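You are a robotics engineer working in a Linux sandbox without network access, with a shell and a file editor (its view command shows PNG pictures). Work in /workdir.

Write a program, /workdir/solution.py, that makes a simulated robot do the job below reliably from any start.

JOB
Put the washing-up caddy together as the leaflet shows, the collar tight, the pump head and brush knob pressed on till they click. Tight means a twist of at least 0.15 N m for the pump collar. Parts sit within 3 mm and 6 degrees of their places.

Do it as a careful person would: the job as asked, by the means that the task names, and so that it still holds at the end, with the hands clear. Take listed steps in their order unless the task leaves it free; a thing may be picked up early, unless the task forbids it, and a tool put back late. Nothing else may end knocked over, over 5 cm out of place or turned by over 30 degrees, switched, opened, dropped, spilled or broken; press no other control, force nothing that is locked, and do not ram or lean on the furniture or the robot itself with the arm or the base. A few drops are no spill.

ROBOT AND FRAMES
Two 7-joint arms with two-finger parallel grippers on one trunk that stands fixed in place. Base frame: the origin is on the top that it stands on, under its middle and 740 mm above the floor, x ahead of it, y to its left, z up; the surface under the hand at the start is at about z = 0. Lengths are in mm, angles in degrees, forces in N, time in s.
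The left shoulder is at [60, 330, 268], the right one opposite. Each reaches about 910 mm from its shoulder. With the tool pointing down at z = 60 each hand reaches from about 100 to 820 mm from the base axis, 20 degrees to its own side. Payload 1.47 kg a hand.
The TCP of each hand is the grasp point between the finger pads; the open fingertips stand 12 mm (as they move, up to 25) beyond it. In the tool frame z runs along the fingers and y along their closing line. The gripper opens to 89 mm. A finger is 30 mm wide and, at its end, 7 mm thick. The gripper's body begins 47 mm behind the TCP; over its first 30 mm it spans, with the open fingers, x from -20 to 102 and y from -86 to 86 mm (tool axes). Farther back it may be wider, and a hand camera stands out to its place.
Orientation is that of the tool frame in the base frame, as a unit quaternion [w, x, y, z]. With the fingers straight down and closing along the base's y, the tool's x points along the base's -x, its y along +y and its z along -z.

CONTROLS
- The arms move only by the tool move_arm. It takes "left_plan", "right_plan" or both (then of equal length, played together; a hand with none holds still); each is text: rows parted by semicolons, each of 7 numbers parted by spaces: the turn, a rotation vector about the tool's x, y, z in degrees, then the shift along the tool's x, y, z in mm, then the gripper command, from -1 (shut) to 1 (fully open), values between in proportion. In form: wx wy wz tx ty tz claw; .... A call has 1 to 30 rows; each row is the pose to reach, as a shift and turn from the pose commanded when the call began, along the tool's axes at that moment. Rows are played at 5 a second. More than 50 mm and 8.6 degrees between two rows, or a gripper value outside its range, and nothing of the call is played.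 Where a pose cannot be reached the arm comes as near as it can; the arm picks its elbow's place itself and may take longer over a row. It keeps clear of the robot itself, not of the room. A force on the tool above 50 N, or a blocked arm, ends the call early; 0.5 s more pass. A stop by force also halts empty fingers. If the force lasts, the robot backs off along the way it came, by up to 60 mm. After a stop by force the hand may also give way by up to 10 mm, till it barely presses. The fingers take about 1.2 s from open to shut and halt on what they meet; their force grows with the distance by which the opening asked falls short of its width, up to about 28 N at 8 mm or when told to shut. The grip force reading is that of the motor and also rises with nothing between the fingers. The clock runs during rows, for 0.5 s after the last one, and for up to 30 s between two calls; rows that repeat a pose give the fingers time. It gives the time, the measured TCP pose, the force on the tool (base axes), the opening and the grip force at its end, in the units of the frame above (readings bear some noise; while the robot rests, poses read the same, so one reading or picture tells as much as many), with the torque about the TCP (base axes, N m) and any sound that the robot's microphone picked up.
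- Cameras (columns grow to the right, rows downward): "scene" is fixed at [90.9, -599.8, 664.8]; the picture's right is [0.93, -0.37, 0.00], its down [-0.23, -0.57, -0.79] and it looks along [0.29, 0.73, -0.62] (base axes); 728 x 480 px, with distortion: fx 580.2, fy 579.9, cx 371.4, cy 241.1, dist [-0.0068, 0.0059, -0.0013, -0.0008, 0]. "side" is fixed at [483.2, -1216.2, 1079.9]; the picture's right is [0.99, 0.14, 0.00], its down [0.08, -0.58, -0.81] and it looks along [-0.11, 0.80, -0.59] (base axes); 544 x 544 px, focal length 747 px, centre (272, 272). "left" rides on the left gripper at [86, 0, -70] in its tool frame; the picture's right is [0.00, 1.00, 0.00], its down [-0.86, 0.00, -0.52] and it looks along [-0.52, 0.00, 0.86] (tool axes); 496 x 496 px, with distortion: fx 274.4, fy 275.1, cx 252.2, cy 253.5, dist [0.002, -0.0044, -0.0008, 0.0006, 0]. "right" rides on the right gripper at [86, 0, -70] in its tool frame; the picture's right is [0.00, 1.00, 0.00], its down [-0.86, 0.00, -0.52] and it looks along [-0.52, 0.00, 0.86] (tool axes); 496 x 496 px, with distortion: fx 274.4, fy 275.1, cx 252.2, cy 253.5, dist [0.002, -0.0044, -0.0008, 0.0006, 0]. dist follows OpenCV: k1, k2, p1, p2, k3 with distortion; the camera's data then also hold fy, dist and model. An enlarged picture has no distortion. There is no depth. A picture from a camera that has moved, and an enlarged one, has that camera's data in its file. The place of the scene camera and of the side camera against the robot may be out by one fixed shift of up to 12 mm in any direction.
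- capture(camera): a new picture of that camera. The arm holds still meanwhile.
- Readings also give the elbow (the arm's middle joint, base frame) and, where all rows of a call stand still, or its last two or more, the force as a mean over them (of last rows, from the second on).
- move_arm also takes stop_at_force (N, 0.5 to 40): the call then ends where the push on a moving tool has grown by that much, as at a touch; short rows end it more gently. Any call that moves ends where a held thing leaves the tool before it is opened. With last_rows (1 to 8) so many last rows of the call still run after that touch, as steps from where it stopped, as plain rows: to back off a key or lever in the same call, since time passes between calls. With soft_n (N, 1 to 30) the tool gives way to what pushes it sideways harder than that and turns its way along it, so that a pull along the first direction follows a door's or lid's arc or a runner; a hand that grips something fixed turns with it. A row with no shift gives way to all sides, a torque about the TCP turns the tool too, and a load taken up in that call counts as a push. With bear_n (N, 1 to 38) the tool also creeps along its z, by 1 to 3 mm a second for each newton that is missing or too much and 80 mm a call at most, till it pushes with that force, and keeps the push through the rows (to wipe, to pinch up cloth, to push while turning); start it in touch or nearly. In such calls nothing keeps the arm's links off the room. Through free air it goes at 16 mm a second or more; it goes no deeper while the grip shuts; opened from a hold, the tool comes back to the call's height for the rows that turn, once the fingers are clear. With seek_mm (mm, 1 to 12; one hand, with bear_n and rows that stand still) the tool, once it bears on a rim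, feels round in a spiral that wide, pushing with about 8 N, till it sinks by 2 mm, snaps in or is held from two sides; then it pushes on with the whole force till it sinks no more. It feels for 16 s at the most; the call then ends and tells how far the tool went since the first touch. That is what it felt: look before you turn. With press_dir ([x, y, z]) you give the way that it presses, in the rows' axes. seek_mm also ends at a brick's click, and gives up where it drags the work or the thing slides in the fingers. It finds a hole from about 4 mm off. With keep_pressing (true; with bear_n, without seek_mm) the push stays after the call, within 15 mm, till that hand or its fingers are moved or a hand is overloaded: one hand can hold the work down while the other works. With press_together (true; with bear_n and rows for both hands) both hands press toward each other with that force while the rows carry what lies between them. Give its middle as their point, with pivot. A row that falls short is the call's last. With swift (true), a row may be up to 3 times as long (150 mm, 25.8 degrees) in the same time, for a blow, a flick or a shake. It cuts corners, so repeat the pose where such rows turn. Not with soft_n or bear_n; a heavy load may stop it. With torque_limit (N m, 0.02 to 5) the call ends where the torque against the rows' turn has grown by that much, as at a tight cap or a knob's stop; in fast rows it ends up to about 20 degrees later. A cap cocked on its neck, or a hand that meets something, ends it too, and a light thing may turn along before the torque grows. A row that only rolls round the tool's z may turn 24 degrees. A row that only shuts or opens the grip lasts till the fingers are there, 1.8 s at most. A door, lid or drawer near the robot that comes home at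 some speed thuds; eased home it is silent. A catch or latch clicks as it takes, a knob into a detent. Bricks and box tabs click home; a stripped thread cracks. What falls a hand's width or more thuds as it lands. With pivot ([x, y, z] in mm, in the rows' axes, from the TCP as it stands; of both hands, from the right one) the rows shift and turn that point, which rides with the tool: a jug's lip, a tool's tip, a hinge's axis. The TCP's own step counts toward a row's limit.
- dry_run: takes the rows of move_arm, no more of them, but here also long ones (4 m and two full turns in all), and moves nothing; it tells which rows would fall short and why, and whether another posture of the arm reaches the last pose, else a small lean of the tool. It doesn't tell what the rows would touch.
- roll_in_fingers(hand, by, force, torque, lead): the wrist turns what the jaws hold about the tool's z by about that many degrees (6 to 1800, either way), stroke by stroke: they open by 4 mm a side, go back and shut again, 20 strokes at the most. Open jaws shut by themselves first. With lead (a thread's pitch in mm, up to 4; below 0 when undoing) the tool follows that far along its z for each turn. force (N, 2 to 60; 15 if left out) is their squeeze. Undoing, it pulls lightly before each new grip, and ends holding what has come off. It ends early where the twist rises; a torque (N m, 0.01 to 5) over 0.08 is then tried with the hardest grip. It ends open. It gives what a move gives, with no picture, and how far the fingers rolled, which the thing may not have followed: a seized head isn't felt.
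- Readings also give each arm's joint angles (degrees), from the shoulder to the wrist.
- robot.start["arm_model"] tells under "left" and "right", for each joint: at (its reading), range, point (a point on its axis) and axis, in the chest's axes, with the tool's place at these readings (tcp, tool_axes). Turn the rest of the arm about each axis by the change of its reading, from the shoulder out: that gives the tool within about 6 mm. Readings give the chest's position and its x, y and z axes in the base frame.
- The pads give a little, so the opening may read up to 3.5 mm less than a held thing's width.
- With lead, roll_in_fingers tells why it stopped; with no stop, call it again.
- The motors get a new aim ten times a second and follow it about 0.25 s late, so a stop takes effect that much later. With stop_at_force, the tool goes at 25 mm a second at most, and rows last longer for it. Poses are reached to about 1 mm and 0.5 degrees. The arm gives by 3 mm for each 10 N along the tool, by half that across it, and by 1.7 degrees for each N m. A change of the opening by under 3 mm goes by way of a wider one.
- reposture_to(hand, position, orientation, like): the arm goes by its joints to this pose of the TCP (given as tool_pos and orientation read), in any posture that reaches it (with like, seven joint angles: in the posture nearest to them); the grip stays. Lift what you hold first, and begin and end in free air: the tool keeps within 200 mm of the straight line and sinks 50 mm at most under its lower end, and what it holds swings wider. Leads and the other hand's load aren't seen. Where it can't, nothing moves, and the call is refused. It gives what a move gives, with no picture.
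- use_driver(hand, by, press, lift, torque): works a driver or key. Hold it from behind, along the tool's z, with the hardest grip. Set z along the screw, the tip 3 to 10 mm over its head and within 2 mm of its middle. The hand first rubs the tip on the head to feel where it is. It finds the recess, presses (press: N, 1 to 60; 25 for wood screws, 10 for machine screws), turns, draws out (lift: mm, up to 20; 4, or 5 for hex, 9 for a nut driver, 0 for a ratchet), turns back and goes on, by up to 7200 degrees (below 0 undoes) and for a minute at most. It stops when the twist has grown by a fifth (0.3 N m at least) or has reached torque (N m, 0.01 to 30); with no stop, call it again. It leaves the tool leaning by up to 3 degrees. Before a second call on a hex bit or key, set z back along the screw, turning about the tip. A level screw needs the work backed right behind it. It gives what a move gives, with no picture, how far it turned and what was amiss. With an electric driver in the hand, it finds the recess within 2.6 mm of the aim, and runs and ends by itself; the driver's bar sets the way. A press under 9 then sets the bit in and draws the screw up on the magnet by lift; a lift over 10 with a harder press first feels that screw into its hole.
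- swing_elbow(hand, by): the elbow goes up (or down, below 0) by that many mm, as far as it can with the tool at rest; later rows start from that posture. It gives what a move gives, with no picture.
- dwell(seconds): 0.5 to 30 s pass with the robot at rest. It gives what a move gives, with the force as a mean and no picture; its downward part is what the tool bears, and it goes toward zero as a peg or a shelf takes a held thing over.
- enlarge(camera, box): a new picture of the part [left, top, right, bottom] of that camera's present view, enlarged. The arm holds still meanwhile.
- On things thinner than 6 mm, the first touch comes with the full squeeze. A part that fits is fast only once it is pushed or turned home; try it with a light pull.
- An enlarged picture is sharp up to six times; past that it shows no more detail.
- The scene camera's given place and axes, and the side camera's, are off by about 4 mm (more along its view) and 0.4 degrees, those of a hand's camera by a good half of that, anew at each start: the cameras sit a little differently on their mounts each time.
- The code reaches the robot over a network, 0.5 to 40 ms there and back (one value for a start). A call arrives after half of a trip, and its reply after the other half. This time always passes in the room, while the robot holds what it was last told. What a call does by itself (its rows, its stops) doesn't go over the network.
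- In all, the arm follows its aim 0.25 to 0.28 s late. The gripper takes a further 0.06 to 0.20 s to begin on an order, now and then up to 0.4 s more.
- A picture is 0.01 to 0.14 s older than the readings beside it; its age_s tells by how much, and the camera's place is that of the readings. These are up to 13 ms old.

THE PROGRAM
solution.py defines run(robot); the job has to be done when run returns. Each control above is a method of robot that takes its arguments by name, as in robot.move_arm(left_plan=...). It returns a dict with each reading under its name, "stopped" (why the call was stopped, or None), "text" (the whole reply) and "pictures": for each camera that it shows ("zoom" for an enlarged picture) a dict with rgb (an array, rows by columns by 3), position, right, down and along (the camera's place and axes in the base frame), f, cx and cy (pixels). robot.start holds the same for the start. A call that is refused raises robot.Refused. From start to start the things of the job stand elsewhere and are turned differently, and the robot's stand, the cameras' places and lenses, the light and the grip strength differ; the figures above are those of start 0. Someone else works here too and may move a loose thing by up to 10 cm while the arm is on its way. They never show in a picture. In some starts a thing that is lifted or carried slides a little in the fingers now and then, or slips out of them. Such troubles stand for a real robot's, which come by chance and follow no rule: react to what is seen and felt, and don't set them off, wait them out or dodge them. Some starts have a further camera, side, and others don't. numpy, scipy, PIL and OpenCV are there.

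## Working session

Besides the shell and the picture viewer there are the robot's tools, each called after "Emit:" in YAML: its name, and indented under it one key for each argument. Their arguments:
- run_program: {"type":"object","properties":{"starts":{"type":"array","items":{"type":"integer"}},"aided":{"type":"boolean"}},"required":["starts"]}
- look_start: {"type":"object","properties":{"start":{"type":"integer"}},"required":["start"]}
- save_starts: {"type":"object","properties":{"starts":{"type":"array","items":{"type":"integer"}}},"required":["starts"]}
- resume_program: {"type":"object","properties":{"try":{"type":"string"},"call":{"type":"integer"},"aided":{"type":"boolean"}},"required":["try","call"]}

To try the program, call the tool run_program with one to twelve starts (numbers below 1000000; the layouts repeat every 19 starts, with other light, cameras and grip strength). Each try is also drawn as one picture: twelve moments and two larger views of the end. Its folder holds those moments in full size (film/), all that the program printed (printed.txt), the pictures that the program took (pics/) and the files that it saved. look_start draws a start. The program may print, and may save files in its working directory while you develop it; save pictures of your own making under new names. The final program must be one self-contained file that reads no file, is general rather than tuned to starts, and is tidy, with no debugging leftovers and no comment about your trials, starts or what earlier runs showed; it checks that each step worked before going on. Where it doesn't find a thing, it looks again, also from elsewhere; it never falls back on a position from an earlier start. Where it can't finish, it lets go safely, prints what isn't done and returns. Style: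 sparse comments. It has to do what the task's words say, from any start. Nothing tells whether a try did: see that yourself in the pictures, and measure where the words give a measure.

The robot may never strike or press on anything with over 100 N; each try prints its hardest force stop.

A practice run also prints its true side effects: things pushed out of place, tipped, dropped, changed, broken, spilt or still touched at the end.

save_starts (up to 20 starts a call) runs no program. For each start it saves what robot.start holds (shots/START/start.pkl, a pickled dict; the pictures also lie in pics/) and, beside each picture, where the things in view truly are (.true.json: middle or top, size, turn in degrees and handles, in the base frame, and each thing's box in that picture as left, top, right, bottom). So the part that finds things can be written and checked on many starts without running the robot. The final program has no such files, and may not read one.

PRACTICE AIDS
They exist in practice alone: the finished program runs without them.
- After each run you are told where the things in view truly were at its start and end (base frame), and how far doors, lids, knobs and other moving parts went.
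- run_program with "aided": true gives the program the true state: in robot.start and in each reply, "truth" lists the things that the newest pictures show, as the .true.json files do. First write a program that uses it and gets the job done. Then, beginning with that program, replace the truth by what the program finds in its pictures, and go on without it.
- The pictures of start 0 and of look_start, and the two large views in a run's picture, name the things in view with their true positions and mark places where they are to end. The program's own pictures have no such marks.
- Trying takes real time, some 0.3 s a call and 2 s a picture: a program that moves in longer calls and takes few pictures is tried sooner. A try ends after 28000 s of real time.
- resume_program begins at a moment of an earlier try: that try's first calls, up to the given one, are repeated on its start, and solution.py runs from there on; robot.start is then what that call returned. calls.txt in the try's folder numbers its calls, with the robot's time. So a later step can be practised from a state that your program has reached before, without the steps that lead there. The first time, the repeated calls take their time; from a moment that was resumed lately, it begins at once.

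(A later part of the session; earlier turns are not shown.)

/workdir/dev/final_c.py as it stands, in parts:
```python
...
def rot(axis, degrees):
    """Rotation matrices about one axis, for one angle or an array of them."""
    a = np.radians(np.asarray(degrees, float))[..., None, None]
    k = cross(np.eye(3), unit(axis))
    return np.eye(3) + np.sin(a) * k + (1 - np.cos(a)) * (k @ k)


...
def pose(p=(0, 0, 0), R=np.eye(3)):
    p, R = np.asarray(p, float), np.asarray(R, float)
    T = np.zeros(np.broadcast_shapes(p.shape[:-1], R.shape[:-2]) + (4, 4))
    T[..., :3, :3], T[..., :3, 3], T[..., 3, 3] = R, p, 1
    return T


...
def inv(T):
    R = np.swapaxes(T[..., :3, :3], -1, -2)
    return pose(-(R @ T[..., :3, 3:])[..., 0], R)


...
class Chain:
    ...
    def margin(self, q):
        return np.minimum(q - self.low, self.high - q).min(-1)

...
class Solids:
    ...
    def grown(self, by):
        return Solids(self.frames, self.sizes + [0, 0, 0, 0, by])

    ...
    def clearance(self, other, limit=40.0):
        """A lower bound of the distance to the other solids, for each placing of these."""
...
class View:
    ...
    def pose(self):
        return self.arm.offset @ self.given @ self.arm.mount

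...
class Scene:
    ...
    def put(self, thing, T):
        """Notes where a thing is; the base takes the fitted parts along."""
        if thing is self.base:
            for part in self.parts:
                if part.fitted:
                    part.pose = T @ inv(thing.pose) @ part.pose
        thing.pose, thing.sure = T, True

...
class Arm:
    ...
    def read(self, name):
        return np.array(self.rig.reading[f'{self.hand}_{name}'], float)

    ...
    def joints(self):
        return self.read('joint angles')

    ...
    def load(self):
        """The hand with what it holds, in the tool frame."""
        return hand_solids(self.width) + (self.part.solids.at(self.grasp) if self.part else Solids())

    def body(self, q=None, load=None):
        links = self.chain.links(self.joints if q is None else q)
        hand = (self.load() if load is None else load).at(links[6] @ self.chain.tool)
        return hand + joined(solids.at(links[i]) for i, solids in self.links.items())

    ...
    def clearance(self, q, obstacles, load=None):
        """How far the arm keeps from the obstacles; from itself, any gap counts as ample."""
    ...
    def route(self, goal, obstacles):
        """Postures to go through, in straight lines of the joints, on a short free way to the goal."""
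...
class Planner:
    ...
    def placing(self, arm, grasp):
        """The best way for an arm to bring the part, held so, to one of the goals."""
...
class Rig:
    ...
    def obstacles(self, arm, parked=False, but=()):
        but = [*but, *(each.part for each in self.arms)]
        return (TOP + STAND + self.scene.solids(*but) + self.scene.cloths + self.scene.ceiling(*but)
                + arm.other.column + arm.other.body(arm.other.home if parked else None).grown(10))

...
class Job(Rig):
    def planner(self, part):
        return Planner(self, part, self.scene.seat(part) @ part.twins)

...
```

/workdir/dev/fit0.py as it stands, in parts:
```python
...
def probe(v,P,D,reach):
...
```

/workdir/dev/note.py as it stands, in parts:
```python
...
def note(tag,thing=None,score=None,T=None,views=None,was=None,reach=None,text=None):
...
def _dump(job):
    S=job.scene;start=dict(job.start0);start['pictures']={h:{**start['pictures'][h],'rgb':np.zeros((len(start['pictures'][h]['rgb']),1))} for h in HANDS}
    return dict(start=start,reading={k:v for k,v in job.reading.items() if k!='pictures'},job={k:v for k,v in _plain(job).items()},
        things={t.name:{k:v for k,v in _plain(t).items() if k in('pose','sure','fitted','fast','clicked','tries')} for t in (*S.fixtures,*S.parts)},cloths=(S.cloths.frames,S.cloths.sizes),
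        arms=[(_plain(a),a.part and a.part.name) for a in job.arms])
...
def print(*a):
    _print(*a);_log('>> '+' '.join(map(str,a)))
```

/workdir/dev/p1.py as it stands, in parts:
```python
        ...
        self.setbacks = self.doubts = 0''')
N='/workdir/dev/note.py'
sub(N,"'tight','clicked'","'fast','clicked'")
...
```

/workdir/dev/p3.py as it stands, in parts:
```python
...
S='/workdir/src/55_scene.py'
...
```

```bash
cd /workdir; cat src/65_plan.py src/70_rig.py
```

```text
# ---------------------------------------------------------------- choosing grasps

Reach = collections.namedtuple('Reach', 'arm grasp opening before posture cost')
STANDOFF, HOVER = 70.0, 14.0


def backed(T, by):
    """Tool poses drawn back along the fingers."""
    return T @ pose(-np.multiply.outer(by, Z))


@functools.lru_cache(None)
def grasps(part):
    """Ways to hold a part, best first, as the tool's pose in the part's frame; twins are left out."""
    found = []
    for rank, (width, a, b, closings) in enumerate([*part.holds, *part.handles]):
        line, tip, turns = np.linspace(a, b, 25), tip_reach(width), []
        for y in closings:
            z = unit(y[2] * y - Z + 1e-6 * X)
            turns.append(np.transpose([cross(y, z), y, z]) @ rot(Y, np.arange(-165, 181, 15)))
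        places = lattice([0, -6, 6, -11, 11, -13, 13], [0], tip - np.array([-1, 1, 2.5, 4, 5.5, 7, 10, 14, 18]))
        tools = (pose(line[12], np.concatenate(turns))[:, None] @ pose(-places)).reshape(-1, 4, 4)
        touch = apply(inv(tools), line)
        on_pad = (np.abs(touch[..., 0]) < 14) & (touch[..., 2] < tip - 0.5) & (touch[..., 2] > tip - 32)
        span = length(line[0] - line[-1])
        overlap = on_pad.mean(1) * span
        side, _, height = (touch * on_pad[..., None]).sum(1).T / np.maximum(on_pad.sum(1), 1)
        cost = (15 * rank + 0.7 * angle(tools[:, :3, 2], -Z) + 40 * np.maximum(1 - overlap / min(span, 20), 0)
                + 1.5 * np.abs(side) + 4 * np.maximum(7 - (tip - height), 0) + 0.3 * np.maximum(tip - height - 12, 0))
        good = np.flatnonzero((overlap > 5) & (tip - height > 2))
        good = good[finger_solids(round(width + 1.6)).at(backed(tools[good], -0.8)).clearance(part.solids, 1) > 0]
        good = good[palm_solids(round(width)).at(tools[good]).clearance(part.solids, 4) > 3]
        found += [Grasp(tools[k], width, cost[k], rank < len(part.holds)) for k in good]
    return sorted(found, key=lambda grasp: grasp.cost)


def way_in(tools, opening, obstacles):
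    """The clearance of the open hand as it comes to each of these poses along its fingers."""
    way = backed(tools[:, None], np.array([0, 8, 20, 35, 50, STANDOFF]))
    return hand_solids(opening).at(way).clearance(obstacles, 10).min(1)


def way_out(load, T, obstacles, ways=(Z,), most=220):
    """The nearest pose at which the load is well clear, on the straight way from T that scrapes least."""
    distances, ends = np.arange(0, most, 10), []
    for way in ways:
        poses = shifted(T, distances[:, None] * way)
        room = load.at(poses).clearance(obstacles, MARGIN + 4)
        end = np.argmax(room >= room.max() - 1)
        scraping = np.maximum(min(room[0], 2) - room[:end + 1], 0).sum()
        ends.append((distances[end] + 20 * scraping - 10 * room[end], poses[end]))
    return min(ends, key=lambda end: end[0])[1]


def cheapest(reaches):
    """The best of the first few; more are tried while all are costly."""
    best = None
    for count, reach in enumerate(filter(None, reaches), 1):
        best = min(best or reach, reach, key=lambda each: each.cost)
        if count >= 8 or best.cost < 14 + 6 * count:
            break
    return best


class Planner:
    """Finds ways to take a part up, to pass it from hand to hand and to set it down."""

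    def __init__(self, rig, part, goals):
        self.arms, self.part, self.goals = rig.arms, part, goals
        frail = joined(other.solids.at(other.pose) for other in rig.scene.others(part) if other.clicks)
        self.things = TOP + STAND + rig.scene.solids(part) + frail.grown(2) + joined(arm.column for arm in self.arms)
        self.lying, self.cloths, self.least_room = part.solids.at(part.pose), rig.scene.cloths, 1.2
        self.room = {arm: rig.obstacles(arm, parked=True, but=[part]) for arm in self.arms}

    def tools_at(self, places, grasp, upmost, margin):
        """The tool's poses for a grasp of the part at these places, where the shut hand has room."""
        tools = places @ grasp.tool
        tools = tools[tools[:, 2, 2] < upmost]
        return tools[hand_solids(grasp.width).at(tools).clearance(self.things, margin + 1) > margin]

    @staticmethod
    def crowding(arm, tool, opening):
        """A cost for going so near the robot's own parts that it may refuse to."""
        parts = arm.column + arm.other.column + arm.other.body(arm.other.home, Solids())
        return 10 * (10 - way_in(tool[None], opening, parts.grown(20))[0])

    def taking(self, grasp):
        return self.tools_at(self.part.pose @ self.part.twins, grasp, -0.25, self.least_room)

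    def leaving(self, grasp):
        return self.tools_at(self.goals, grasp, 0.3, 2.0)

    def approaches(self, grasp, options, onward):
        """The best way for each arm to one of the options (cost, pose, opening), from where it can go onward."""
        def reaches(arm):
            for cost, T, opening in sorted(options, key=lambda option: option[0] + arm.bother(option[1])):
                before = way_out(hand_solids(opening), backed(T, STANDOFF), self.things + self.cloths, [-T[:3, 2]], 60)
                q, strain = arm.posture(before, self.room[arm] + self.lying, hand_solids(opening),
                                        then=[T, shifted(T, onward)])
                if q is not None:
                    cost += 0.4 * strain + self.crowding(arm, T, opening)
                    yield Reach(arm, grasp._replace(tool=inv(self.part.pose) @ T), opening, before, q, cost)

        return sorted(filter(None, (cheapest(reaches(arm)) for arm in self.arms)), key=lambda reach: reach.cost)

    def picks(self, grasp):
        """The best way for each arm to take the part where it lies."""
        tools, options = self.taking(grasp), []
        for play in (14, 7):
            opening = min(grasp.width + play, 89)
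            free = tools[way_in(tools, opening, self.things + self.lying) > self.least_room]
            over = hand_solids(opening).at(shifted(free, 7 * Z))
            costs = (14 - play + 0.2 * angle(free[:, :3, 2], -Z) + 4 * (8 - over.clearance(self.things, 8))
                     + np.minimum(40, 4 * (5 - over.clearance(self.cloths, 5))))
            options += [(cost, T, opening) for cost, T in zip(costs, free)]
        return self.approaches(grasp, options, 45 * Z)

    def pushes(self, run, floor, walls):
        """Options for setting the shut fingers just behind the part, from where they are free to make that run."""
        ahead, sides = unit(run), steps(18, 6)
        leans = from_rotvec(lattice(steps(30, 15), steps(30, 15), [0]))
        turns = (leans[:, None] @ rot(Z, heading(run) + np.array([90, -90])) @ DOWN).reshape(-1, 3, 3)
        heights = floor + 2 + np.abs(turns[:, 2]) @ [15, 7, 0]
        tips = pose(apply(self.part.pose, self.part.mark) * [1, 1, 0] + heights[:, None] * Z, turns)
        ends = shifted(backed(tips, tip_reach(0))[:, None], np.outer(sides, cross(Z, ahead))).reshape(-1, 4, 4)
        lines = shifted(ends[:, None], np.outer(np.arange(-self.part.mesh.radius - 25, 0, 3), ahead))
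        gaps = finger_solids(0).at(lines).clearance(self.lying, 3)
        tools = lines[np.arange(len(lines)), np.argmax(gaps < 3, 1) - 1]
        room = hand_solids(0).at(shifted(tools[:, None], np.linspace(0, run, 7))).clearance(walls, 6).min(1)
        good = (gaps.min(1) < -3) & (room > 1.5) & (way_in(tools, 0, self.things + self.lying) > 1.2)
        costs = 2 * np.abs(np.resize(sides, len(tools))) + 0.5 * angle(tools[:, :3, 2], -Z) - 4 * room
        return [(cost, T, 0) for cost, T in zip(costs[good], tools[good])]

    def sweep(self):
        """How to push the part away from what it lies against: the way of the shut fingers to it, and their run."""
        part = self.part
        floor = apply(part.pose, part.mesh.vertices)[:, 2].min()
        walls = (self.things + self.cloths).above(floor + 4)
        runs = np.vstack([rot(Z, np.arange(0, 360, 15)) @ X * far for far in (55, 30)])
        room = part.solids.at(shifted(part.pose, np.linspace(0, runs, 7))).clearance(walls, 25)
        gain = (room[-1] - room[0]) * (room.min(0) > room[0] - 1) * (floor < 40)
        for run in runs[np.argsort(-gain, kind='stable')[:np.sum(gain > 4)]]:
            reaches = self.approaches(Grasp(None, 0, 0, False), self.pushes(run, floor, walls), run)
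            if reaches:
                return reaches[0], run
        return None, None

    def placing(self, arm, grasp):
        """The best way for an arm to bring the part, held so, to one of the goals."""
        tools = self.leaving(grasp)
        opening = min(grasp.width + 10, 89)
        down = shifted(tools[:, None], np.arange(0, self.part.entry + 30, 10)[:, None] * Z)
        palm_room = palm_solids(round(grasp.width)).at(down).clearance(self.things, 12).min(1)
        finger_room = finger_solids(round(grasp.width)).at(down).clearance(self.things, 10).min(1)
        room = np.min([way_in(tools, opening, self.things), palm_room, finger_room], 0)
        costs = 5 * np.maximum(7 - room, 0) + 3 * (12 - palm_room)
        load = hand_solids(grasp.width) + self.part.solids.at(inv(grasp.tool))

        def reaches():
            options = zip(costs[room > 2], tools[room > 2])
            for cost, T in sorted(options, key=lambda option: option[0] + arm.bother(option[1])):
                before = way_out(load, shifted(T, (self.part.entry + HOVER) * Z), self.things + self.cloths)
                q, strain = arm.posture(before, self.room[arm], load, then=[T, backed(T, STANDOFF)])
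                if q is not None:
                    cost += 0.4 * strain + self.crowding(arm, T, opening)
                    yield Reach(arm, grasp._replace(tool=T), opening, before, q, cost)

        return cheapest(reaches())

    def direct(self):
        """The best pick from which the same hand can go on to the goal."""
        best, least, tries = None, np.inf, 25
        for grasp in grasps(self.part):
            if grasp.cost + 35 > least or tries == 0:
                break
            if grasp.firm and len(self.taking(grasp)) and len(self.leaving(grasp)):
                tries -= best is not None
                for pick in self.picks(grasp):
                    placing = self.placing(pick.arm, grasp)
                    if placing and grasp.cost + pick.cost + placing.cost < least:
                        least = grasp.cost + pick.cost + placing.cost
                        best = pick._replace(cost=least)
        return best

    def seconds(self):
        """Plain grasps that leave room at the goal."""
        plain = [grasp for grasp in grasps(self.part) if grasp.firm and grasp.cost < 125 and grasp.tool[2, 2] < 0.1]
        return [grasp for grasp in plain if round(angle(grasp.tool[:3, 2], -Z)) % 30 == 0 and len(self.leaving(grasp))]

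    def partners(self, held, most=np.inf):
        """Grasps for a second hand that keep clear of the one that holds the part, best first."""
        fingers = finger_solids(round(held.width)).at(held.tool)
        holder = hand_solids(held.width).at(held.tool)
        leaving = hand_solids(held.width + 14).at(backed(held.tool, np.arange(0, 60, 12)))
        spins = self.part.twins if self.part.period else turn(Z, heading(held.tool[:3, 1]) + np.arange(0, 360, 30))
        for start in range(0, len(self.seconds), 40):
            some = self.seconds[start:start + 40]
            twins = np.array([spins @ grasp.tool for grasp in some])
            clear = {width: finger_solids(round(width)).at(twins).clearance(fingers, 3) > 1.8
                     for width in {grasp.width for grasp in some}}
            for k, grasp in enumerate(some):
                if grasp.cost > most:
                    return
                tools, opening = twins[k, clear[grasp.width][k]], min(grasp.width + 14, 89)
                if len(tools):
                    tools = tools[way_in(tools, opening, holder) > 1.8]
                    tools = tools[leaving.at(inv(tools)[:, None]).clearance(hand_solids(grasp.width), 3).min(1) > 1.8]
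                    for T in tools[np.argsort(-hand_solids(opening).at(backed(tools, 5)).clearance(holder))][:2]:
                        yield grasp._replace(tool=T)

    def indirect(self):
        """The best pick after which the part can be passed to the other hand."""
        firsts, found = [], []
        for grasp in grasps(self.part):
            slip = grasp.cost - 0.7 * angle(grasp.tool[:3, 2], -Z)
            tools = self.taking(grasp) if slip < 130 else ()
            if len(tools):
                firsts.append((slip + 0.8 * angle(tools[:, :3, 2], -Z).min(), grasp))
        for own, grasp in sorted(firsts, key=lambda first: first[0]):
            least = min([pick.cost for pick in found], default=300)
            if own + 40 > least or len(found) >= 6 and least < 200 or len(found) >= 30:
                break
            partner = next(self.partners(grasp, least - own - 20), None)
            for pick in self.picks(grasp) if partner else ():
                if self.placing(pick.arm.other, partner):
                    found.append(pick._replace(cost=own + pick.cost + partner.cost))
        return min(found, key=lambda pick: pick.cost, default=None)

    def first(self):
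        """How to take the part up: so that one hand can fit it, unless that is very awkward."""
        for self.least_room in (1.2, 0.1):
            direct = self.direct()
            indirect = None if direct and direct.cost < 220 else self.indirect()
            if direct or indirect:
                return indirect if not direct or indirect and indirect.cost + 60 < direct.cost else direct
        return None

    def meeting(self, giver, held):
        """Where the hands can meet: the giver's posture there, and the way of the other hand to the part."""
        taker, load = giver.other, giver.load()
        for partner in itertools.islice((grasp for grasp in self.partners(held) if self.placing(taker, grasp)), 6):
            a, b = held.tool[:3, 2], partner.tool[:3, 2]
            across = unit(a - b)
            under = unit(cross(cross(across, a + b - 0.01 * held.tool[:3, 0]), across))
            upright = np.transpose([-giver.side * Y, -Z, giver.side * X]) @ [across, under, cross(across, under)]
            opening, meetings = min(partner.width + 14, 89), []
            for z, x, yaw, roll in itertools.product((190, 250, 320), (230, 300, 370, 440), (0, 25, -25),
                                                     (0, 45, -45, 90, -90, 135, -135, 180)):
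                R = rot(Z, yaw) @ rot(Y, roll) @ upright
                T = pose([x, 0, z] - R @ self.part.mesh.middle, R)
                giving, taking = T @ held.tool, T @ partner.tool
                q, strain = giver.posture(giving, self.room[giver], load, then=[backed(giving, 60)])
                if q is not None:
                    before = backed(taking, STANDOFF)
                    p, more = taker.posture(before, self.room[taker] + giver.body(q), hand_solids(opening),
                                            then=[taking])
                    if p is not None:
                        meetings.append((q, Reach(taker, partner, opening, before, p, strain + more + 0.3 * z)))
            if meetings:
                return min(meetings, key=lambda meeting: meeting[1].cost)
        return None, None


# ---------------------------------------------------------------- looking for things

SEEN, PLAIN = 0.36, 0.48
SURVEYS = ([(320, 500, -60), (290, 260, -10), (360, 20, 20)],
           [(430, 440, 0), (250, 430, -120), (300, 150, -90), (250, 60, -170), (440, 150, -30)])


class Lost(Exception):
    """A thing that the job needs is nowhere to be seen."""


def outer_points(thing, T):
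    vertices = thing.mesh.vertices
    return apply(T, vertices[np.linspace(0, len(vertices) - 1, 40).astype(int)])


class Rig:
    """The robot, and what it knows of the table."""

    def __init__(self, robot):
        self.robot, self.reading, self.scene = robot, robot.start, Scene()
        self.random, self.calibrated = np.random.default_rng(0), False
        self.setbacks = self.doubts = 0
        self.arms = [Arm(self, hand) for hand in HANDS]

    def whim(self):
        """A chance cost, so that what has failed is not simply done the same way again."""
        return self.random.uniform(0, 8 * min(self.setbacks, 4))

    def call(self, control, **arguments):
        reply = getattr(self.robot, control)(**arguments)
        if 'left_tool_pos' in reply:
            self.reading = reply
        return reply

    def obstacles(self, arm, parked=False, but=()):
        but = [*but, *(each.part for each in self.arms)]
        return (TOP + STAND + self.scene.solids(*but) + self.scene.cloths + self.scene.ceiling(*but)
                + arm.other.column + arm.other.body(arm.other.home if parked else None).grown(10))

    def free_arms(self, point):
        return sorted((arm for arm in self.arms if not arm.part), key=lambda arm: -arm.side * point[1])

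    def look(self, arm, points, targets, apart=(), elevation=55, distance=200, spare=Solids(), poor=()):
        """Brings a camera to where it sees the points, away from the given places and from the poor headings."""
        centre, obstacles = (points.min(0) + points.max(0)) / 2, self.obstacles(arm) + spare
        blinds = arm.other.blinds() + arm.column + STAND + self.scene.solids(*targets) + self.scene.cloths
        tools, costs, now = [], [], arm.tool[:3, 3]
        _, spread, axes = np.linalg.svd((points - points.mean(0))[:, :2], full_matrices=False)
        edge_on = axes[0] * (spread[1] < 0.1 * spread[0])
        for azimuth, high in itertools.product(range(0, 360, 20), (25, 35, 45, 57, 70, 82)):
            out = rot(Z, azimuth) @ rot(Y, -high) @ X
            cost = (250 * blinds.hides(centre + distance * out, points).mean() + abs(high - elevation)
                    + 120 * abs(out[:2] @ edge_on) + sum(2.5 * max(65 - angle(out, eye - centre), 0) for eye in apart)
                    + sum(1.5 * max(35 - abs(wrap(azimuth - side)), 0) for side in poor))
            for further, roll in itertools.product((0, 60, 130), (0, 50, -50)):
                R = rot(out, roll) @ rot(Z, azimuth + 180) @ DOWN @ rot(Y, high - 70)
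                T = pose(centre + (distance + further) * out - R @ CAMERA[:3, 3], R)
                crossing = max(arm.side * (arm.other.tool[1, 3] - T[1, 3]), 0)
                tools.append(T)
                costs.append(cost + 0.2 * further + 0.08 * abs(roll) + 0.06 * length(T[:3, 3] - now) + crossing
                             + arm.bother(T))

        def postures():
            options = []
            for k in np.argsort(costs):
                if len(options) >= 12 or len(options) >= 2 and costs[k] + 20 > options[0][0]:
                    yield options.pop(0)[1]
                q, strain = arm.posture(tools[k], obstacles, arm.load())
                if q is not None:
                    options = sorted(options + [(costs[k] + 0.35 * strain, q)], key=lambda option: option[0])
            yield from (q for _, q in options)

        return any(arm.travel(q) for q in itertools.islice(postures(), 6))

    def inspect(self, points, size, targets, count=2, arms=None, **where):
        """Pictures of the points from different sides."""
        centre, views = (points.min(0) + points.max(0)) / 2, []
        for arm in arms or self.free_arms(centre):
            arm.other.park()
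            while len(views) < count and self.look(arm, points, targets, [view.eye for view in views], **where):
                views.append(arm.picture(centre, size))
            if len(views) == count:
                break
        return views

    def survey(self, places):
        views = []
        for arm in self.free_arms(Y):
            arm.other.park()
            for x, y, yaw in places:
                q, _ = arm.posture(pose([x, y * arm.side, 385], rot(Z, yaw * arm.side) @ DOWN), self.obstacles(arm))
                if q is not None and arm.travel(q):
                    views += arm.panorama()
            if arm.table_colour is None:
                colours = [view.colours()[::8, ::8].reshape(-1, 3) for view in views if view.arm is arm]
                arm.table_colour = np.median(np.vstack(colours), 0)
        return views

    def confirm(self, thing, T, least):
        """Takes a close look at a place, and notes how the thing lies if it is there."""
        size = 2 * thing.mesh.radius + 50
        views = self.inspect(outer_points(thing, T), size, [thing], distance=max(200, size))
        score, T = self.scene.settle(thing, T, views)
        if views and thing is self.scene.base and not self.calibrated:
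            score = np.mean([sighting(thing, T, view, self.scene.others(thing))[0] for view in views])
        note('confirm', thing, score, T, views=views)
        if score > least:
            self.scene.put(thing, T)
        return thing.sure

    def search(self, thing, views, area, trust=np.inf, least=PLAIN):
        """Looks for a thing in these pictures, and goes to see the likeliest places unless one scores over trust."""
        tried = []
        for any_way in (False, True)[:1 + isinstance(thing, Part)]:
            fits = self.scene.candidates(thing, views, area, any_way)
            for score, T in fits:
                middle = apply(T, thing.mesh.middle)
                if score < 0.25 or len(tried) >= 2 + 2 * any_way:
                    break
                if all(length(middle - other) > 20 for other in tried):
                    tried.append(middle)
                    note('search', thing, score, T)
                    if score > trust and not any_way and T[2, 2] > 0.99:
                        self.scene.put(thing, T)
                    if thing.sure or self.confirm(thing, T, least):
                        return True
        return False

    def locate(self, thing):
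        """Finds a thing anew: near where it last was, else on the whole table."""
        thing.sure = False
        for least, elevation in ((PLAIN, 75), (SEEN, 50)):
            if thing.pose is not None:
                centre = thing.middle * [1, 1, 0] + 20 * Z
                around = centre + lattice(steps(90, 45), steps(90, 45), [20])
                views = self.inspect(around, 330 + thing.mesh.radius, [], elevation=elevation, distance=300)
                if self.search(thing, views, square(centre, 150), least=least):
                    return
            if any(self.search(thing, self.survey(places), TABLE, least=least) for places in SURVEYS[::-1]):
                return
        raise Lost(f'the {thing.name} is not to be found')

    def calibrate(self, survey):
        base = self.scene.base
        for _ in range(3):
            views = [view for view in survey if view.frames(outer_points(base, base.pose)).mean() > 0.7]
            for arm in self.arms:
                views += self.inspect(outer_points(base, base.pose), 260, [base], 3, [arm], distance=230)
            miss = calibrate(self.arms, base, views, self.scene.others(base))
            note('calibrated', base, miss, base.pose, views=views)
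            if miss < 0.5:
                self.calibrated = True
                return
            survey = []
            self.locate(base)
        raise Lost('the pictures of the base do not agree')

    def take_stock(self):
        """Finds everything on the table."""
        scene = self.scene
        for arm in self.arms:
            arm.move(shifted(arm.tool, max(370 - arm.tool[2, 3], 0) * Z), 30)
            arm.grip(89)
        views = self.survey(SURVEYS[0])
        for thing in (scene.leaflet, scene.base, *scene.packings, *scene.parts):
            areas = [TABLE]
            if thing is scene.leaflet:
                areas = [TABLE * [0, 0.6] + [[420, 0], [720, 0]]]
            elif thing in scene.parts[4:]:
                areas.insert(0, square(scene.packings[1].middle, 130))
            if not thing.sure and not any(self.search(thing, views, area, PLAIN) for area in areas):
                self.locate(thing)
            if thing is scene.base and not self.calibrated:
                self.calibrate(views)
            if thing is scene.packings[0]:
                scene.turn_packing(views)
        scene.find_cloths(views)
```

```bash
cd /workdir; cat dev/note.py; ls runs/052_start139/pics | tail -12; ls runs/052_start139/film; cat dev/env.py; cat src/55_scene.py | head -120; ls shots | tr '\n' ' '; nproc
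```

```text
import pickle,time,base64,zlib
np.set_printoptions(precision=1,suppress=True,linewidth=170)
_N=[0];_T0=time.time();_JOB=[None];_STATE=None
def _log(s): open('notes.txt','a').write(s+'\n')
def note(tag,thing=None,score=None,T=None,views=None,was=None,reach=None,text=None):
    job=_JOB[0]
    if not isinstance(thing,Thing): _log(f'# c{job.calls} {tag} {thing} {score} {T}');return
    s=f'#{_N[0]} c{job.calls} {time.time()-_T0:.0f}s {tag} {thing.name} {score:.2f}'
    if T is not None:
        if was is not None:
            if views: T=thing.nearest_twin(T,was)
            s+=f' d{T[:3,3]-was[:3,3]} r{rotvec(T[:3,:3]@was[:3,:3].T)}'
        else: s+=f' {T[:3,3]} z{np.round(T[:3,2]*100).astype(int)} x{heading(T[:3,0]):.0f}'
    if reach: s+=f' {reach.arm.hand} w{reach.grasp.width} tilt{angle(reach.grasp.tool[:3,2],-Z):.0f} c{reach.cost:.0f}'
    if text: s+=' '+text[:80]
    if tag in('lowered','felt','pushed'): s+=' '+' '.join(l[:60] for l in job.reading['text'].split('\n') if 'heard' in l)
    if tag=='calibrated': s+=str([np.r_[a.mount[:3,3],10*rotvec(a.mount[:3,:3])] for a in job.arms])
    _log(s)
    if views:
        pickle.dump(dict(tag=tag,name=thing.name,T=T,was=was,score=score,others={o.name:o.pose for o in job.scene.others(thing)},views=[dict(rgb=v.rgb,f=v.f,centre=v.centre,given=v.given,mount=v.arm.mount,offset=v.arm.offset,colour=v.arm.table_colour,frames=v.blinds.frames,sizes=v.blinds.sizes,hand=v.arm.hand) for v in views]),open(f'n{_N[0]}.pkl','wb'))
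    _N[0]+=1
_PLAIN=(type(None),bool,int,float,str,np.ndarray,np.floating,np.bool_)
def _plain(o): return {k:v for k,v in vars(o).items() if isinstance(v,_PLAIN) or (isinstance(v,list) and all(isinstance(x,_PLAIN) for x in v) and k not in('rests','holds'))}
def _dump(job):
    S=job.scene;start=dict(job.start0);start['pictures']={h:{**start['pictures'][h],'rgb':np.zeros((len(start['pictures'][h]['rgb']),1))} for h in HANDS}
    return dict(start=start,reading={k:v for k,v in job.reading.items() if k!='pictures'},job={k:v for k,v in _plain(job).items()},
        things={t.name:{k:v for k,v in _plain(t).items() if k in('pose','sure','fitted','fast','clicked','tries')} for t in (*S.fixtures,*S.parts)},cloths=(S.cloths.frames,S.cloths.sizes),
        arms=[(_plain(a),a.part and a.part.name) for a in job.arms])
def _load(job,st):
    S=job.scene;T={t.name:t for t in (*S.fixtures,*S.parts)}
    for n,d in st['things'].items(): vars(T[n]).update(d)
    S.cloths=Solids(*st['cloths']);vars(job).update(st['job']);job.reading=st['reading']
    for a,(d,p) in zip(job.arms,st['arms']): a.aim=a.tool;vars(a).update(d);a.part=T.get(p)
_init,_call,_advance,_stock,_recover=Rig.__init__,Rig.call,Job.advance,Rig.take_stock,Job.recover
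def _i(self,robot):
    self.calls=0;_JOB[0]=self
    if _STATE:
        class R: start=_STATE['start']
        _init(self,R);self.robot=robot
    else: _init(self,robot)
    self.start0=self.reading
def _c(self,control,**k):
    r=_call(self,control,**k);self.calls+=1
    extra=[l[:150] for l in r['text'].split('\n') if 'heard' in l or 'reach' in l]
    if [e for e in extra if 'snap' not in e] or (r['stopped'] and 'stop_at_force' not in k): _log(f'   c{self.calls} {control} {str(r["stopped"])[:100]} {extra}')
    open('trace.txt','a').write(f'c{self.calls} {control} '+' '.join(f'{a}={np.round(b,0) if isinstance(b,list) else b}' for a,b in k.items() if 'plan' not in a and a not in('orientation','position'))+''.join(f' | {h[0]} {r[h+"_tool_pos"]} w{r[h+"_width"]} F{r[h+"_force"]}' for h in HANDS if h+'_tool_pos' in r and (k.get('hand')==h or h+'_plan' in k))+(f' STOP {r["stopped"][:60]}' if r['stopped'] else '')+'\n')
    return r
def _a(self): pickle.dump(_dump(self),open(f's{self.calls}.pkl','wb'));return _advance(self)
def _r(self): pickle.dump(_dump(self),open(f's{self.calls}.pkl','wb'));return _recover(self)
def _s(self):
    if _STATE and not self.calibrated: _load(self,_STATE);self.calibrated=True
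    else: _stock(self)
Rig.__init__,Rig.call,Job.advance,Rig.take_stock,Job.recover=_i,_c,_a,_s,_r
_print=print
def print(*a):
    _print(*a);_log('>> '+' '.join(map(str,a)))
450_zoom.json
450_zoom.png
461_zoom.json
461_zoom.png
465_zoom.json
465_zoom.png
467_zoom.json
467_zoom.png
470_zoom.json
470_zoom.png
473_zoom.json
473_zoom.png
00_0s.png
01_26s.png
02_48s.png
03_73s.png
04_149s.png
05_188s.png
06_264s.png
07_403s.png
08_499s.png
09_616s.png
10_777s.png
11_975s.png
import sys,json,glob,pickle,time,os
sys.path.insert(0,'/workdir')
for f in sorted(glob.glob('/workdir/src/[1-5]*.py')): exec(compile(open(f).read(),f,'exec'))
from mont import mont
exec(open('/workdir/dev/truths.py').read().split("if __name__")[0])
np.set_printoptions(precision=2,suppress=True,linewidth=170)
NAMES={'base':'caddy base','leaflet':'leaflet','pump packing':'pump packing','rail packing':'rail packing','bottle':'square soap bottle','pump':'soap pump','collar':'pump collar','pump head':'pump head','grate':'sponge grate','brush head':'brush head','knob':'brush knob','rail':'cloth rail'}
class FakeArm:
    def __init__(s): s.mount=np.eye(4);s.offset=np.eye(4);s.table_colour=None
def survey(n):
    LOG,start=pickle.load(open(f'/workdir/runs/016_start{n}/log.pkl','rb'))
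    arms={h:FakeArm() for h in HANDS}
    V=[View(l['pic'],arms[l['hand']],joined((drum(64,0,14)+drum(50,0,300)).at(pose([60,y,0])) for y in(330,-330))) for l in LOG]
    for h,a in arms.items(): a.table_colour=np.median(np.concatenate([v.colours()[::8,::8].reshape(-1,3) for v in V if v.arm is a]),0)
    return V
def draw(v,thing,T,im=None,col=(255,0,255),others=(),sc=1):
    if im is None: im=cv2.resize(v.rgb,None,fx=sc,fy=sc,interpolation=cv2.INTER_CUBIC)
    P,D=v.contour(thing,T,int(500),others)
    for x,y in (v.project(apply(T,P))[0]+0.5)*sc-0.5: cv2.circle(im,(int(x*16),int(y*16)),7,col,-1,cv2.LINE_AA,4)
    return im


# ---------------------------------------------------------------- what is on the table

TABLE = np.array([[40, -640], [640, 640]])
TOP = box([-400, -900, -200], [1200, 900, 0])
STAND = (rod([0, 0, 0], [-110, 0, 900], 25) + drum(50, 0, 45) + box([-95, -30, 0], [70, 30, 112])
         + box([-400, 730, 0], [1200, 900, 1200]) + box([-400, -900, 0], [1200, -730, 1200]))


def square(centre, half):
    return np.array([centre[:2] - half, centre[:2] + half])


def tint_share(tint, views, points, within, others):
    """Of the views that show each point, the share in which the tint is within that distance of it."""
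    near = np.zeros((len(views), len(points)), bool)
    for view, row in zip(views, near):
        framed = view.frames(points)
        pixels, depth = view.project(points[framed])
        columns, rows = np.round(pixels).astype(int).T
        row[framed] = view.tinted(tint)[rows, columns] * depth / view.f <= within
    share = near.any(0).astype(float)
    some = np.flatnonzero(share)
    shown = np.array([view.shows(points[some], others) for view in views])
    share[some] = (shown & near[:, some]).sum(0) / np.maximum(shown.sum(0), 1)
    return share


def spun(thing, ups, step):
    """Orientations with each of the directions up, at all headings that look different."""
    yaw_step = min(30, np.degrees(1.4 * step / thing.mesh.radius))
    turns = []
    for up in unit(ups):
        span = (thing.period or 1) if abs(up[2]) > 0.999 else 360
        turns.append(rot(Z, np.linspace(0, span, int(np.ceil(span / yaw_step)), endpoint=False)) @ align(up, Z))
    return np.concatenate(turns)


def all_ups(thing, step):
    """Directions in the thing's frame, that many degrees apart, less those that look the same."""
    ups = []
    for tilt in np.arange(0, 180.1, step):
        count = int(thing.period * np.sin(np.radians(tilt)) / step) + 1
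        ups += list(rot(Z, np.linspace(0, thing.period, count, endpoint=False)) @ rot(Y, tilt) @ Z)
    return ups


def standing(thing, turns):
    """Poses with these orientations, the mark over the origin and the lowest point level with it."""
    low = (turns[:, 2] @ thing.mesh.vertices.T).min(1)
    return pose(-(turns @ thing.mark) * [1, 1, 0] - low[:, None] * Z, turns)


class Scene:
    def __init__(self):
        self.base, self.leaflet, *self.packings = self.fixtures = make_fixtures()
        self.parts = make_parts(self.base)
        self.things, self.cloths = (*self.fixtures, *self.parts), Solids()

    def others(self, thing=None):
        return [other for other in self.things
                if other.sure and other is not thing and (self.base.sure or not other.fitted)]

    def solids(self, *but):
        return joined(other.solids.at(other.pose) for other in self.others() if other not in but)

    def ceiling(self, *but):
        """The room that things may take up whose places are not known."""
        unknown = [2 * thing.mesh.radius for thing in self.things if not thing.sure and thing not in but]
        solids = box([0, -900, 0], [900, 900, min(35 + max(unknown), 150)]) if unknown else Solids()
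        if self.leaflet.sure:
            return solids + box([self.leaflet.pose[0, 3] + 96, -900, 0], [1200, 900, 1200])
        return solids + box([420, -900, 0], [1200, 900, 280]) + box([630, -900, 0], [1200, 900, 1200])

    def put(self, thing, T):
        """Notes where a thing is; the base takes the fitted parts along."""
        if thing is self.base:
            for part in self.parts:
                if part.fitted:
                    part.pose = T @ inv(thing.pose) @ part.pose
        thing.pose, thing.sure = T, True

    def fit(self, part):
        seat = self.base.pose @ part.seat
        part.pose, part.fitted = pose([*apply(part.pose, part.mark)[:2], seat[2, 3] - part.thread], seat[:3, :3]), True

    def seat(self, part):
        """Where a part is to go, given how its parent stands."""
        T = self.base.pose @ part.seat
        if part.parent is not self.base:
            T[:2, 3] = part.parent.pose[:2, 3]
        return T

    def level(self, xy, thing):
        """The height of what a thing would stand on."""
        level = np.zeros(len(xy))
        for support in (self.base, *self.packings):
            if support.sure and isinstance(thing, Part):
                solids = support.solids.at(support.pose)
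                for frame, half in zip(solids.frames, solids.half):
                    inside = np.abs(apply(inv(frame), np.c_[xy, level])[:, :2]) < half[:2] + 1
                    level = np.maximum(level, inside.all(1) * (frame[2, 3] + half[2]))
        return level

    def scan(self, thing, views, area, any_way=False):
        """Scored poses in an area for a thing that rests as it mostly does, or that lies any way."""
        others = self.others(thing)
        step = np.clip(thing.mesh.radius / 14, 3.0, 9.0) * (1.3 if any_way else 1)
        xy = lattice(*[np.arange(low, high, step) for low, high in np.transpose(area)])
        floor = np.c_[xy, self.level(xy, thing)]
        if any_way:
            groups = [(up, (-6, 0, 7)) for up in all_ups(thing, 22.5)]
            beside = rot(Z, np.arange(0, 360, 45)) @ X * 0.7 * thing.mesh.radius
            bridged = [np.c_[xy, self.level(xy + off[:2], thing)] for off in beside]
            floor = np.unique(np.vstack([floor, *bridged]), axis=0)
        else:
            groups = [(up, (sink,)) for up, sink in thing.rests]
        guesses = []
        for up, sinks in groups:
0 1 10 11 12 13 14 15 16 17 18 2 3 4 5 6 7 8 9 2
```

Emit:
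save_starts:
  starts: [139]

```text
shots/139: start.pkl, pics/000_scene.true.json, pics/000_right.true.json, pics/000_left.true.json, pics/000_side.true.json
```

```bash
cd /workdir; cat > solution.py <<'E'
import pickle
def run(robot):
    r=robot.capture(camera='scene')
    print(r['text'])
    r2=robot.capture(camera='left')
    r3=robot.dwell(seconds=0.5)
    print(r3['text'])
    pickle.dump((r,r2,r3),open('probe.pkl','wb'))
    raise SystemExit('probe only')
E
```

```text
(no output)
```

Emit:
resume_program:
  try: "052_start139"
  call: 441
  aided: true

```text
start 139: the program crashed; ended at 976 s after 3 calls; force stops 0; side effects: caddy rail is still touched; picture: runs/054_start139/film.png
truly, at the start (base frame, mm): caddy base middle [361.0, 84.0, 18.0], turned 94.0 degrees; square soap bottle middle [149.0, 424.0, 53.0], turned -67.0 degrees; soap pump middle [336.0, 289.0, 74.0], turned -98.0 degrees; sponge grate middle [197.0, -95.0, 40.0], turned -177.0 degrees; brush head middle [286.0, -120.0, 44.0], turned -21.0 degrees; cloth rail middle [355.0, -146.0, 67.0], turned 2.0 degrees; pump collar middle [183.0, 204.0, 9.0], turned 160.0 degrees; pump head middle [388.0, 249.0, 12.0], turned -167.0 degrees; brush knob middle [322.0, -204.0, 43.0], turned -77.0 degrees; leaflet middle [557.0, 65.0, 133.0], turned -90.0 degrees; rail packing middle [275.0, -150.0, 12.0], turned -88.0 degrees; pump packing middle [287.0, 336.0, 24.0], turned -98.0 degrees; yellow baby t-shirt middle [373.0, -379.0, 23.0], its own corners (two of the hem, then the upper outer ends) [[429.0, -428.0, 35.0], [277.0, -430.0, 2.0], [359.0, -284.0, 1.0], [448.0, -411.0, 27.0]], the middle of its top edge [440.0, -425.0, 2.0], 25% lying open; red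 baby t-shirt middle [373.0, 567.0, 20.0], its own corners (two of the hem, then the upper outer ends) [[329.0, 588.0, 1.0], [361.0, 584.0, 2.0], [311.0, 597.0, 3.0], [403.0, 513.0, 1.0]], the middle of its top edge [380.0, 636.0, 2.0], 28% lying open
truly, at the end (base frame, mm): caddy base middle [361.0, 84.0, 18.0], turned 94.0 degrees; square soap bottle middle [375.0, 5.0, 59.0], turned 4.0 degrees; soap pump middle [375.0, 5.0, 77.0], turned -108.0 degrees; sponge grate middle [370.0, 85.0, 37.0], turned 94.0 degrees; brush head middle [364.0, 164.0, 43.0], turned 15.0 degrees; cloth rail middle [207.0, 102.0, 136.0], turned 4.0 degrees; pump collar middle [375.0, 5.0, 103.0], turned 166.0 degrees; pump head middle [375.0, 15.0, 136.0], turned 93.0 degrees; brush knob middle [364.0, 164.0, 73.0], turned -44.0 degrees; pump packing middle [287.0, 336.0, 24.0], turned -98.0 degrees; rail packing middle [275.0, -150.0, 12.0], turned -88.0 degrees; yellow baby t-shirt middle [373.0, -379.0, 23.0], its own corners (two of the hem, then the upper outer ends) [[429.0, -428.0, 35.0], [277.0, -430.0, 2.0], [359.0, -284.0, 1.0], [448.0, -411.0, 27.0]], the middle of its top edge [440.0, -425.0, 2.0], 25% lying open; leaflet middle [562.0, 65.0, 133.0], turned -88.0 degrees
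taken
time_s: 975.6
left_tool_pos: [189.0, 97.9, 195.1]
left_orientation: [-0.516, 0.517, -0.494, 0.471]
left_force: [-0.7, -1.0, -1.0]
left_mean force: [0.21, -0.08, -0.71]
left_torque: [0.03, 0.02, 0.01]
left_width: 6.1
left_finger_force: 27.1
left_joint angles: [40.3, -93.4, 107.6, 164.0, 18.5, 59.4, -0.3]
left_elbow: [-195.0, 480.2, 235.5]
right_tool_pos: [320.3, -500.2, 379.8]
right_orientation: [0.0, -0.5, 0.866, -0.001]
right_force: [-0.6, -0.4, -0.1]
right_mean force: [-0.4, -0.25, -0.14]
right_torque: [0.0, -0.02, 0.03]
right_width: 19.8
right_finger_force: 0.2
right_joint angles: [-32.8, -31.3, -0.3, 120.7, -0.1, 90.4, 86.9]
right_elbow: [-29.9, -274.1, 545.5]
chest position: [0.1, 0.1, 268.0]
chest axes: [[1.0, 0.0, 0.0], [0.0, 1.0, 0.0], [0.0, 0.0, 1.0]]
probe only
```

```bash
cd /workdir; cp dev/final_c.py solution.py; ls runs | tail -3
```

```text
052_start147
052_start164
054_start139
```

```bash
cd /workdir; cmp solution.py dev/final_c.py && echo same; cat > dev/t70.py <<'E'
import pickle,sys,glob,time
src=''.join(open(f).read() for f in sorted(glob.glob('/workdir/src/*.py')))+open('/workdir/dev/note.py').read()
exec(compile(src,'s','exec'))
r,r2,r3=pickle.load(open('/workdir/runs/054_start139/probe.pkl','rb'))
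start=pickle.load(open('/workdir/shots/139/start.pkl','rb'))
class R: pass
R.start=start
job=Job(R);S=job.scene;job.reading={k:v for k,v in r3.items() if k!='pictures'}
S.put(S.base,pose([361,84,0],rot(Z,94)))
print([ (t.name,t.mesh.middle) for t in S.things])
def at(t,m,yaw): T=pose([0,0,0],rot(Z,yaw));T[:3,3]=np.array(m)-T[:3,:3]@t.mesh.middle;return T
S.put(S.leaflet,at(S.leaflet,[557,65,133],-90))
for t in S.packings: S.put(t,at(t,*(([287,336,24],-98) if 'pump' in t.name else ([275,-150,12],-88))))
for p in S.parts: p.pose=S.base.pose@p.seat;p.sure=True;p.fitted=p.name!='rail'
rail=[p for p in S.parts if p.name=='rail'][0]
print([p.name for p in S.parts],[p.pose[:3,3] for p in S.parts],S.leaflet.pose)
L=job.arms[0]
for a in job.arms: a.aim=a.tool;a.asked=a.width
L.asked=0
rail.pose=at(rail,[207,102,136],4);rail.sure=False
L.part,L.grasp,L.held_width,L.firm=rail,inv(L.tool)@rail.pose,6.1,True
print(L.tool,L.grasp)
ob=job.obstacles(L);q=L.joints[None]
print('clear',L.clearance(q,ob),'load',L.load().at(L.tool).clearance(ob),'body',L.body(q).clearance(ob),'margin',L.chain.margin(q))
links=L.chain.links(q);end=L.load().at(links[6]@L.chain.tool)+L.links[4].at(links[4])+L.links[5].at(links[5])
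print('col',end.clearance(L.column),'own',end.at(inv(links[1])).clearance(L.links[1].grown(26),50))
t=time.time();print('route home',L.route(L.home,ob),time.time()-t)
job.calibrated=True
st=_dump(job);st['job']['calibrated']=False
pickle.dump(st,open('/workdir/dev/s139.pkl','wb'))
reach=job.planner(rail).placing(L,L.held);print(reach and reach.posture)
if reach: t=time.time();print('route',L.route(reach.posture,ob),time.time()-t)
E
cd dev && python t70.py; rm -f notes.txt; for i in 461 465 467 470 473; do python -c "
import json;d=json.load(open('/workdir/runs/052_start139/pics/${i}_zoom.json'));print({k:d[k] for k in ('position','along')})"; done
```

```text
same
[('base', array([ 0. ,  0. , 17.5])), ('leaflet', array([  0. ,   0. , 132.5])), ('pump packing', array([ 0.,  0., 24.])), ('rail packing', array([ 0.,  0., 12.])), ('bottle', array([ 0.,  0., 48.])), ('pump', array([ 0. ,  0. , 56.2])), ('collar', array([0. , 0. , 8.5])), ('pump head', array([ 9.3,  0. , 11.5])), ('grate', array([ 0. ,  0. , 16.2])), ('brush head', array([ 0.,  0., 20.])), ('knob', array([ 0. ,  0. , 18.5])), ('rail', array([ 0. ,  0. , 62.8]))]
['bottle', 'pump', 'collar', 'pump head', 'grate', 'brush head', 'knob', 'rail'] [array([375.9,   4.8,  11. ]), array([375.9,   4.8,  21. ]), array([375.9,   4.8, 103. ]), array([375.9,   4.8, 125.2]), array([370.3,  84.6,  21. ]), array([364.7, 164.5,  23. ]), array([364.7, 164.5,  54. ]), array([321.3, 111.3,  12.5])] [[  0.    1.    0.  557. ]
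 [ -1.    0.    0.   65. ]
 [  0.    0.    1.    0.5]
 [  0.    0.    0.    1. ]]
[[  0.1  -0.    1.  189. ]
 [ -1.    0.    0.1  97.9]
 [ -0.   -1.   -0.  195.1]
 [  0.    0.    0.    1. ]] [[ -0.   -1.   -0.   -0.1]
 [ -0.    0.   -1.  121.5]
 [  1.   -0.   -0.   21.1]
 [  0.    0.    0.    1. ]]
clear [16.2] load 30.058082064387065 body [16.2] margin [17.]
col [40.] own [13.7]
route home [[  40.3  -93.4  107.6  164.    18.5   59.4   -0.3]
 [  41.3  -96.7   97.5  165.6   13.2   59.7   -7.4]
 [  38.1 -106.6   73.8  167.7   21.7   45.6  -48. ]
 [ -32.8  -31.3   -0.3  120.7   -0.1   90.6   87. ]] 0.932873010635376
[-159.6  101.1  -56.4  169.8   45.3   33.4  -13. ]
route None 1.568922519683838
{'position': [83.8, 85.8, 321.6], 'along': [0.4871, 0.1773, -0.8551]}
{'position': [343.1, 256.9, 252.0], 'along': [-0.6376, -0.5345, -0.5549]}
{'position': [328.2, 180.5, 250.1], 'along': [-0.6552, -0.2366, -0.7175]}
{'position': [54.5, 23.1, 250.5], 'along': [0.5332, 0.447, -0.7182]}
{'position': [156.8, 18.3, 165.0], 'along': [0.3767, 0.3569, -0.8549]}
```

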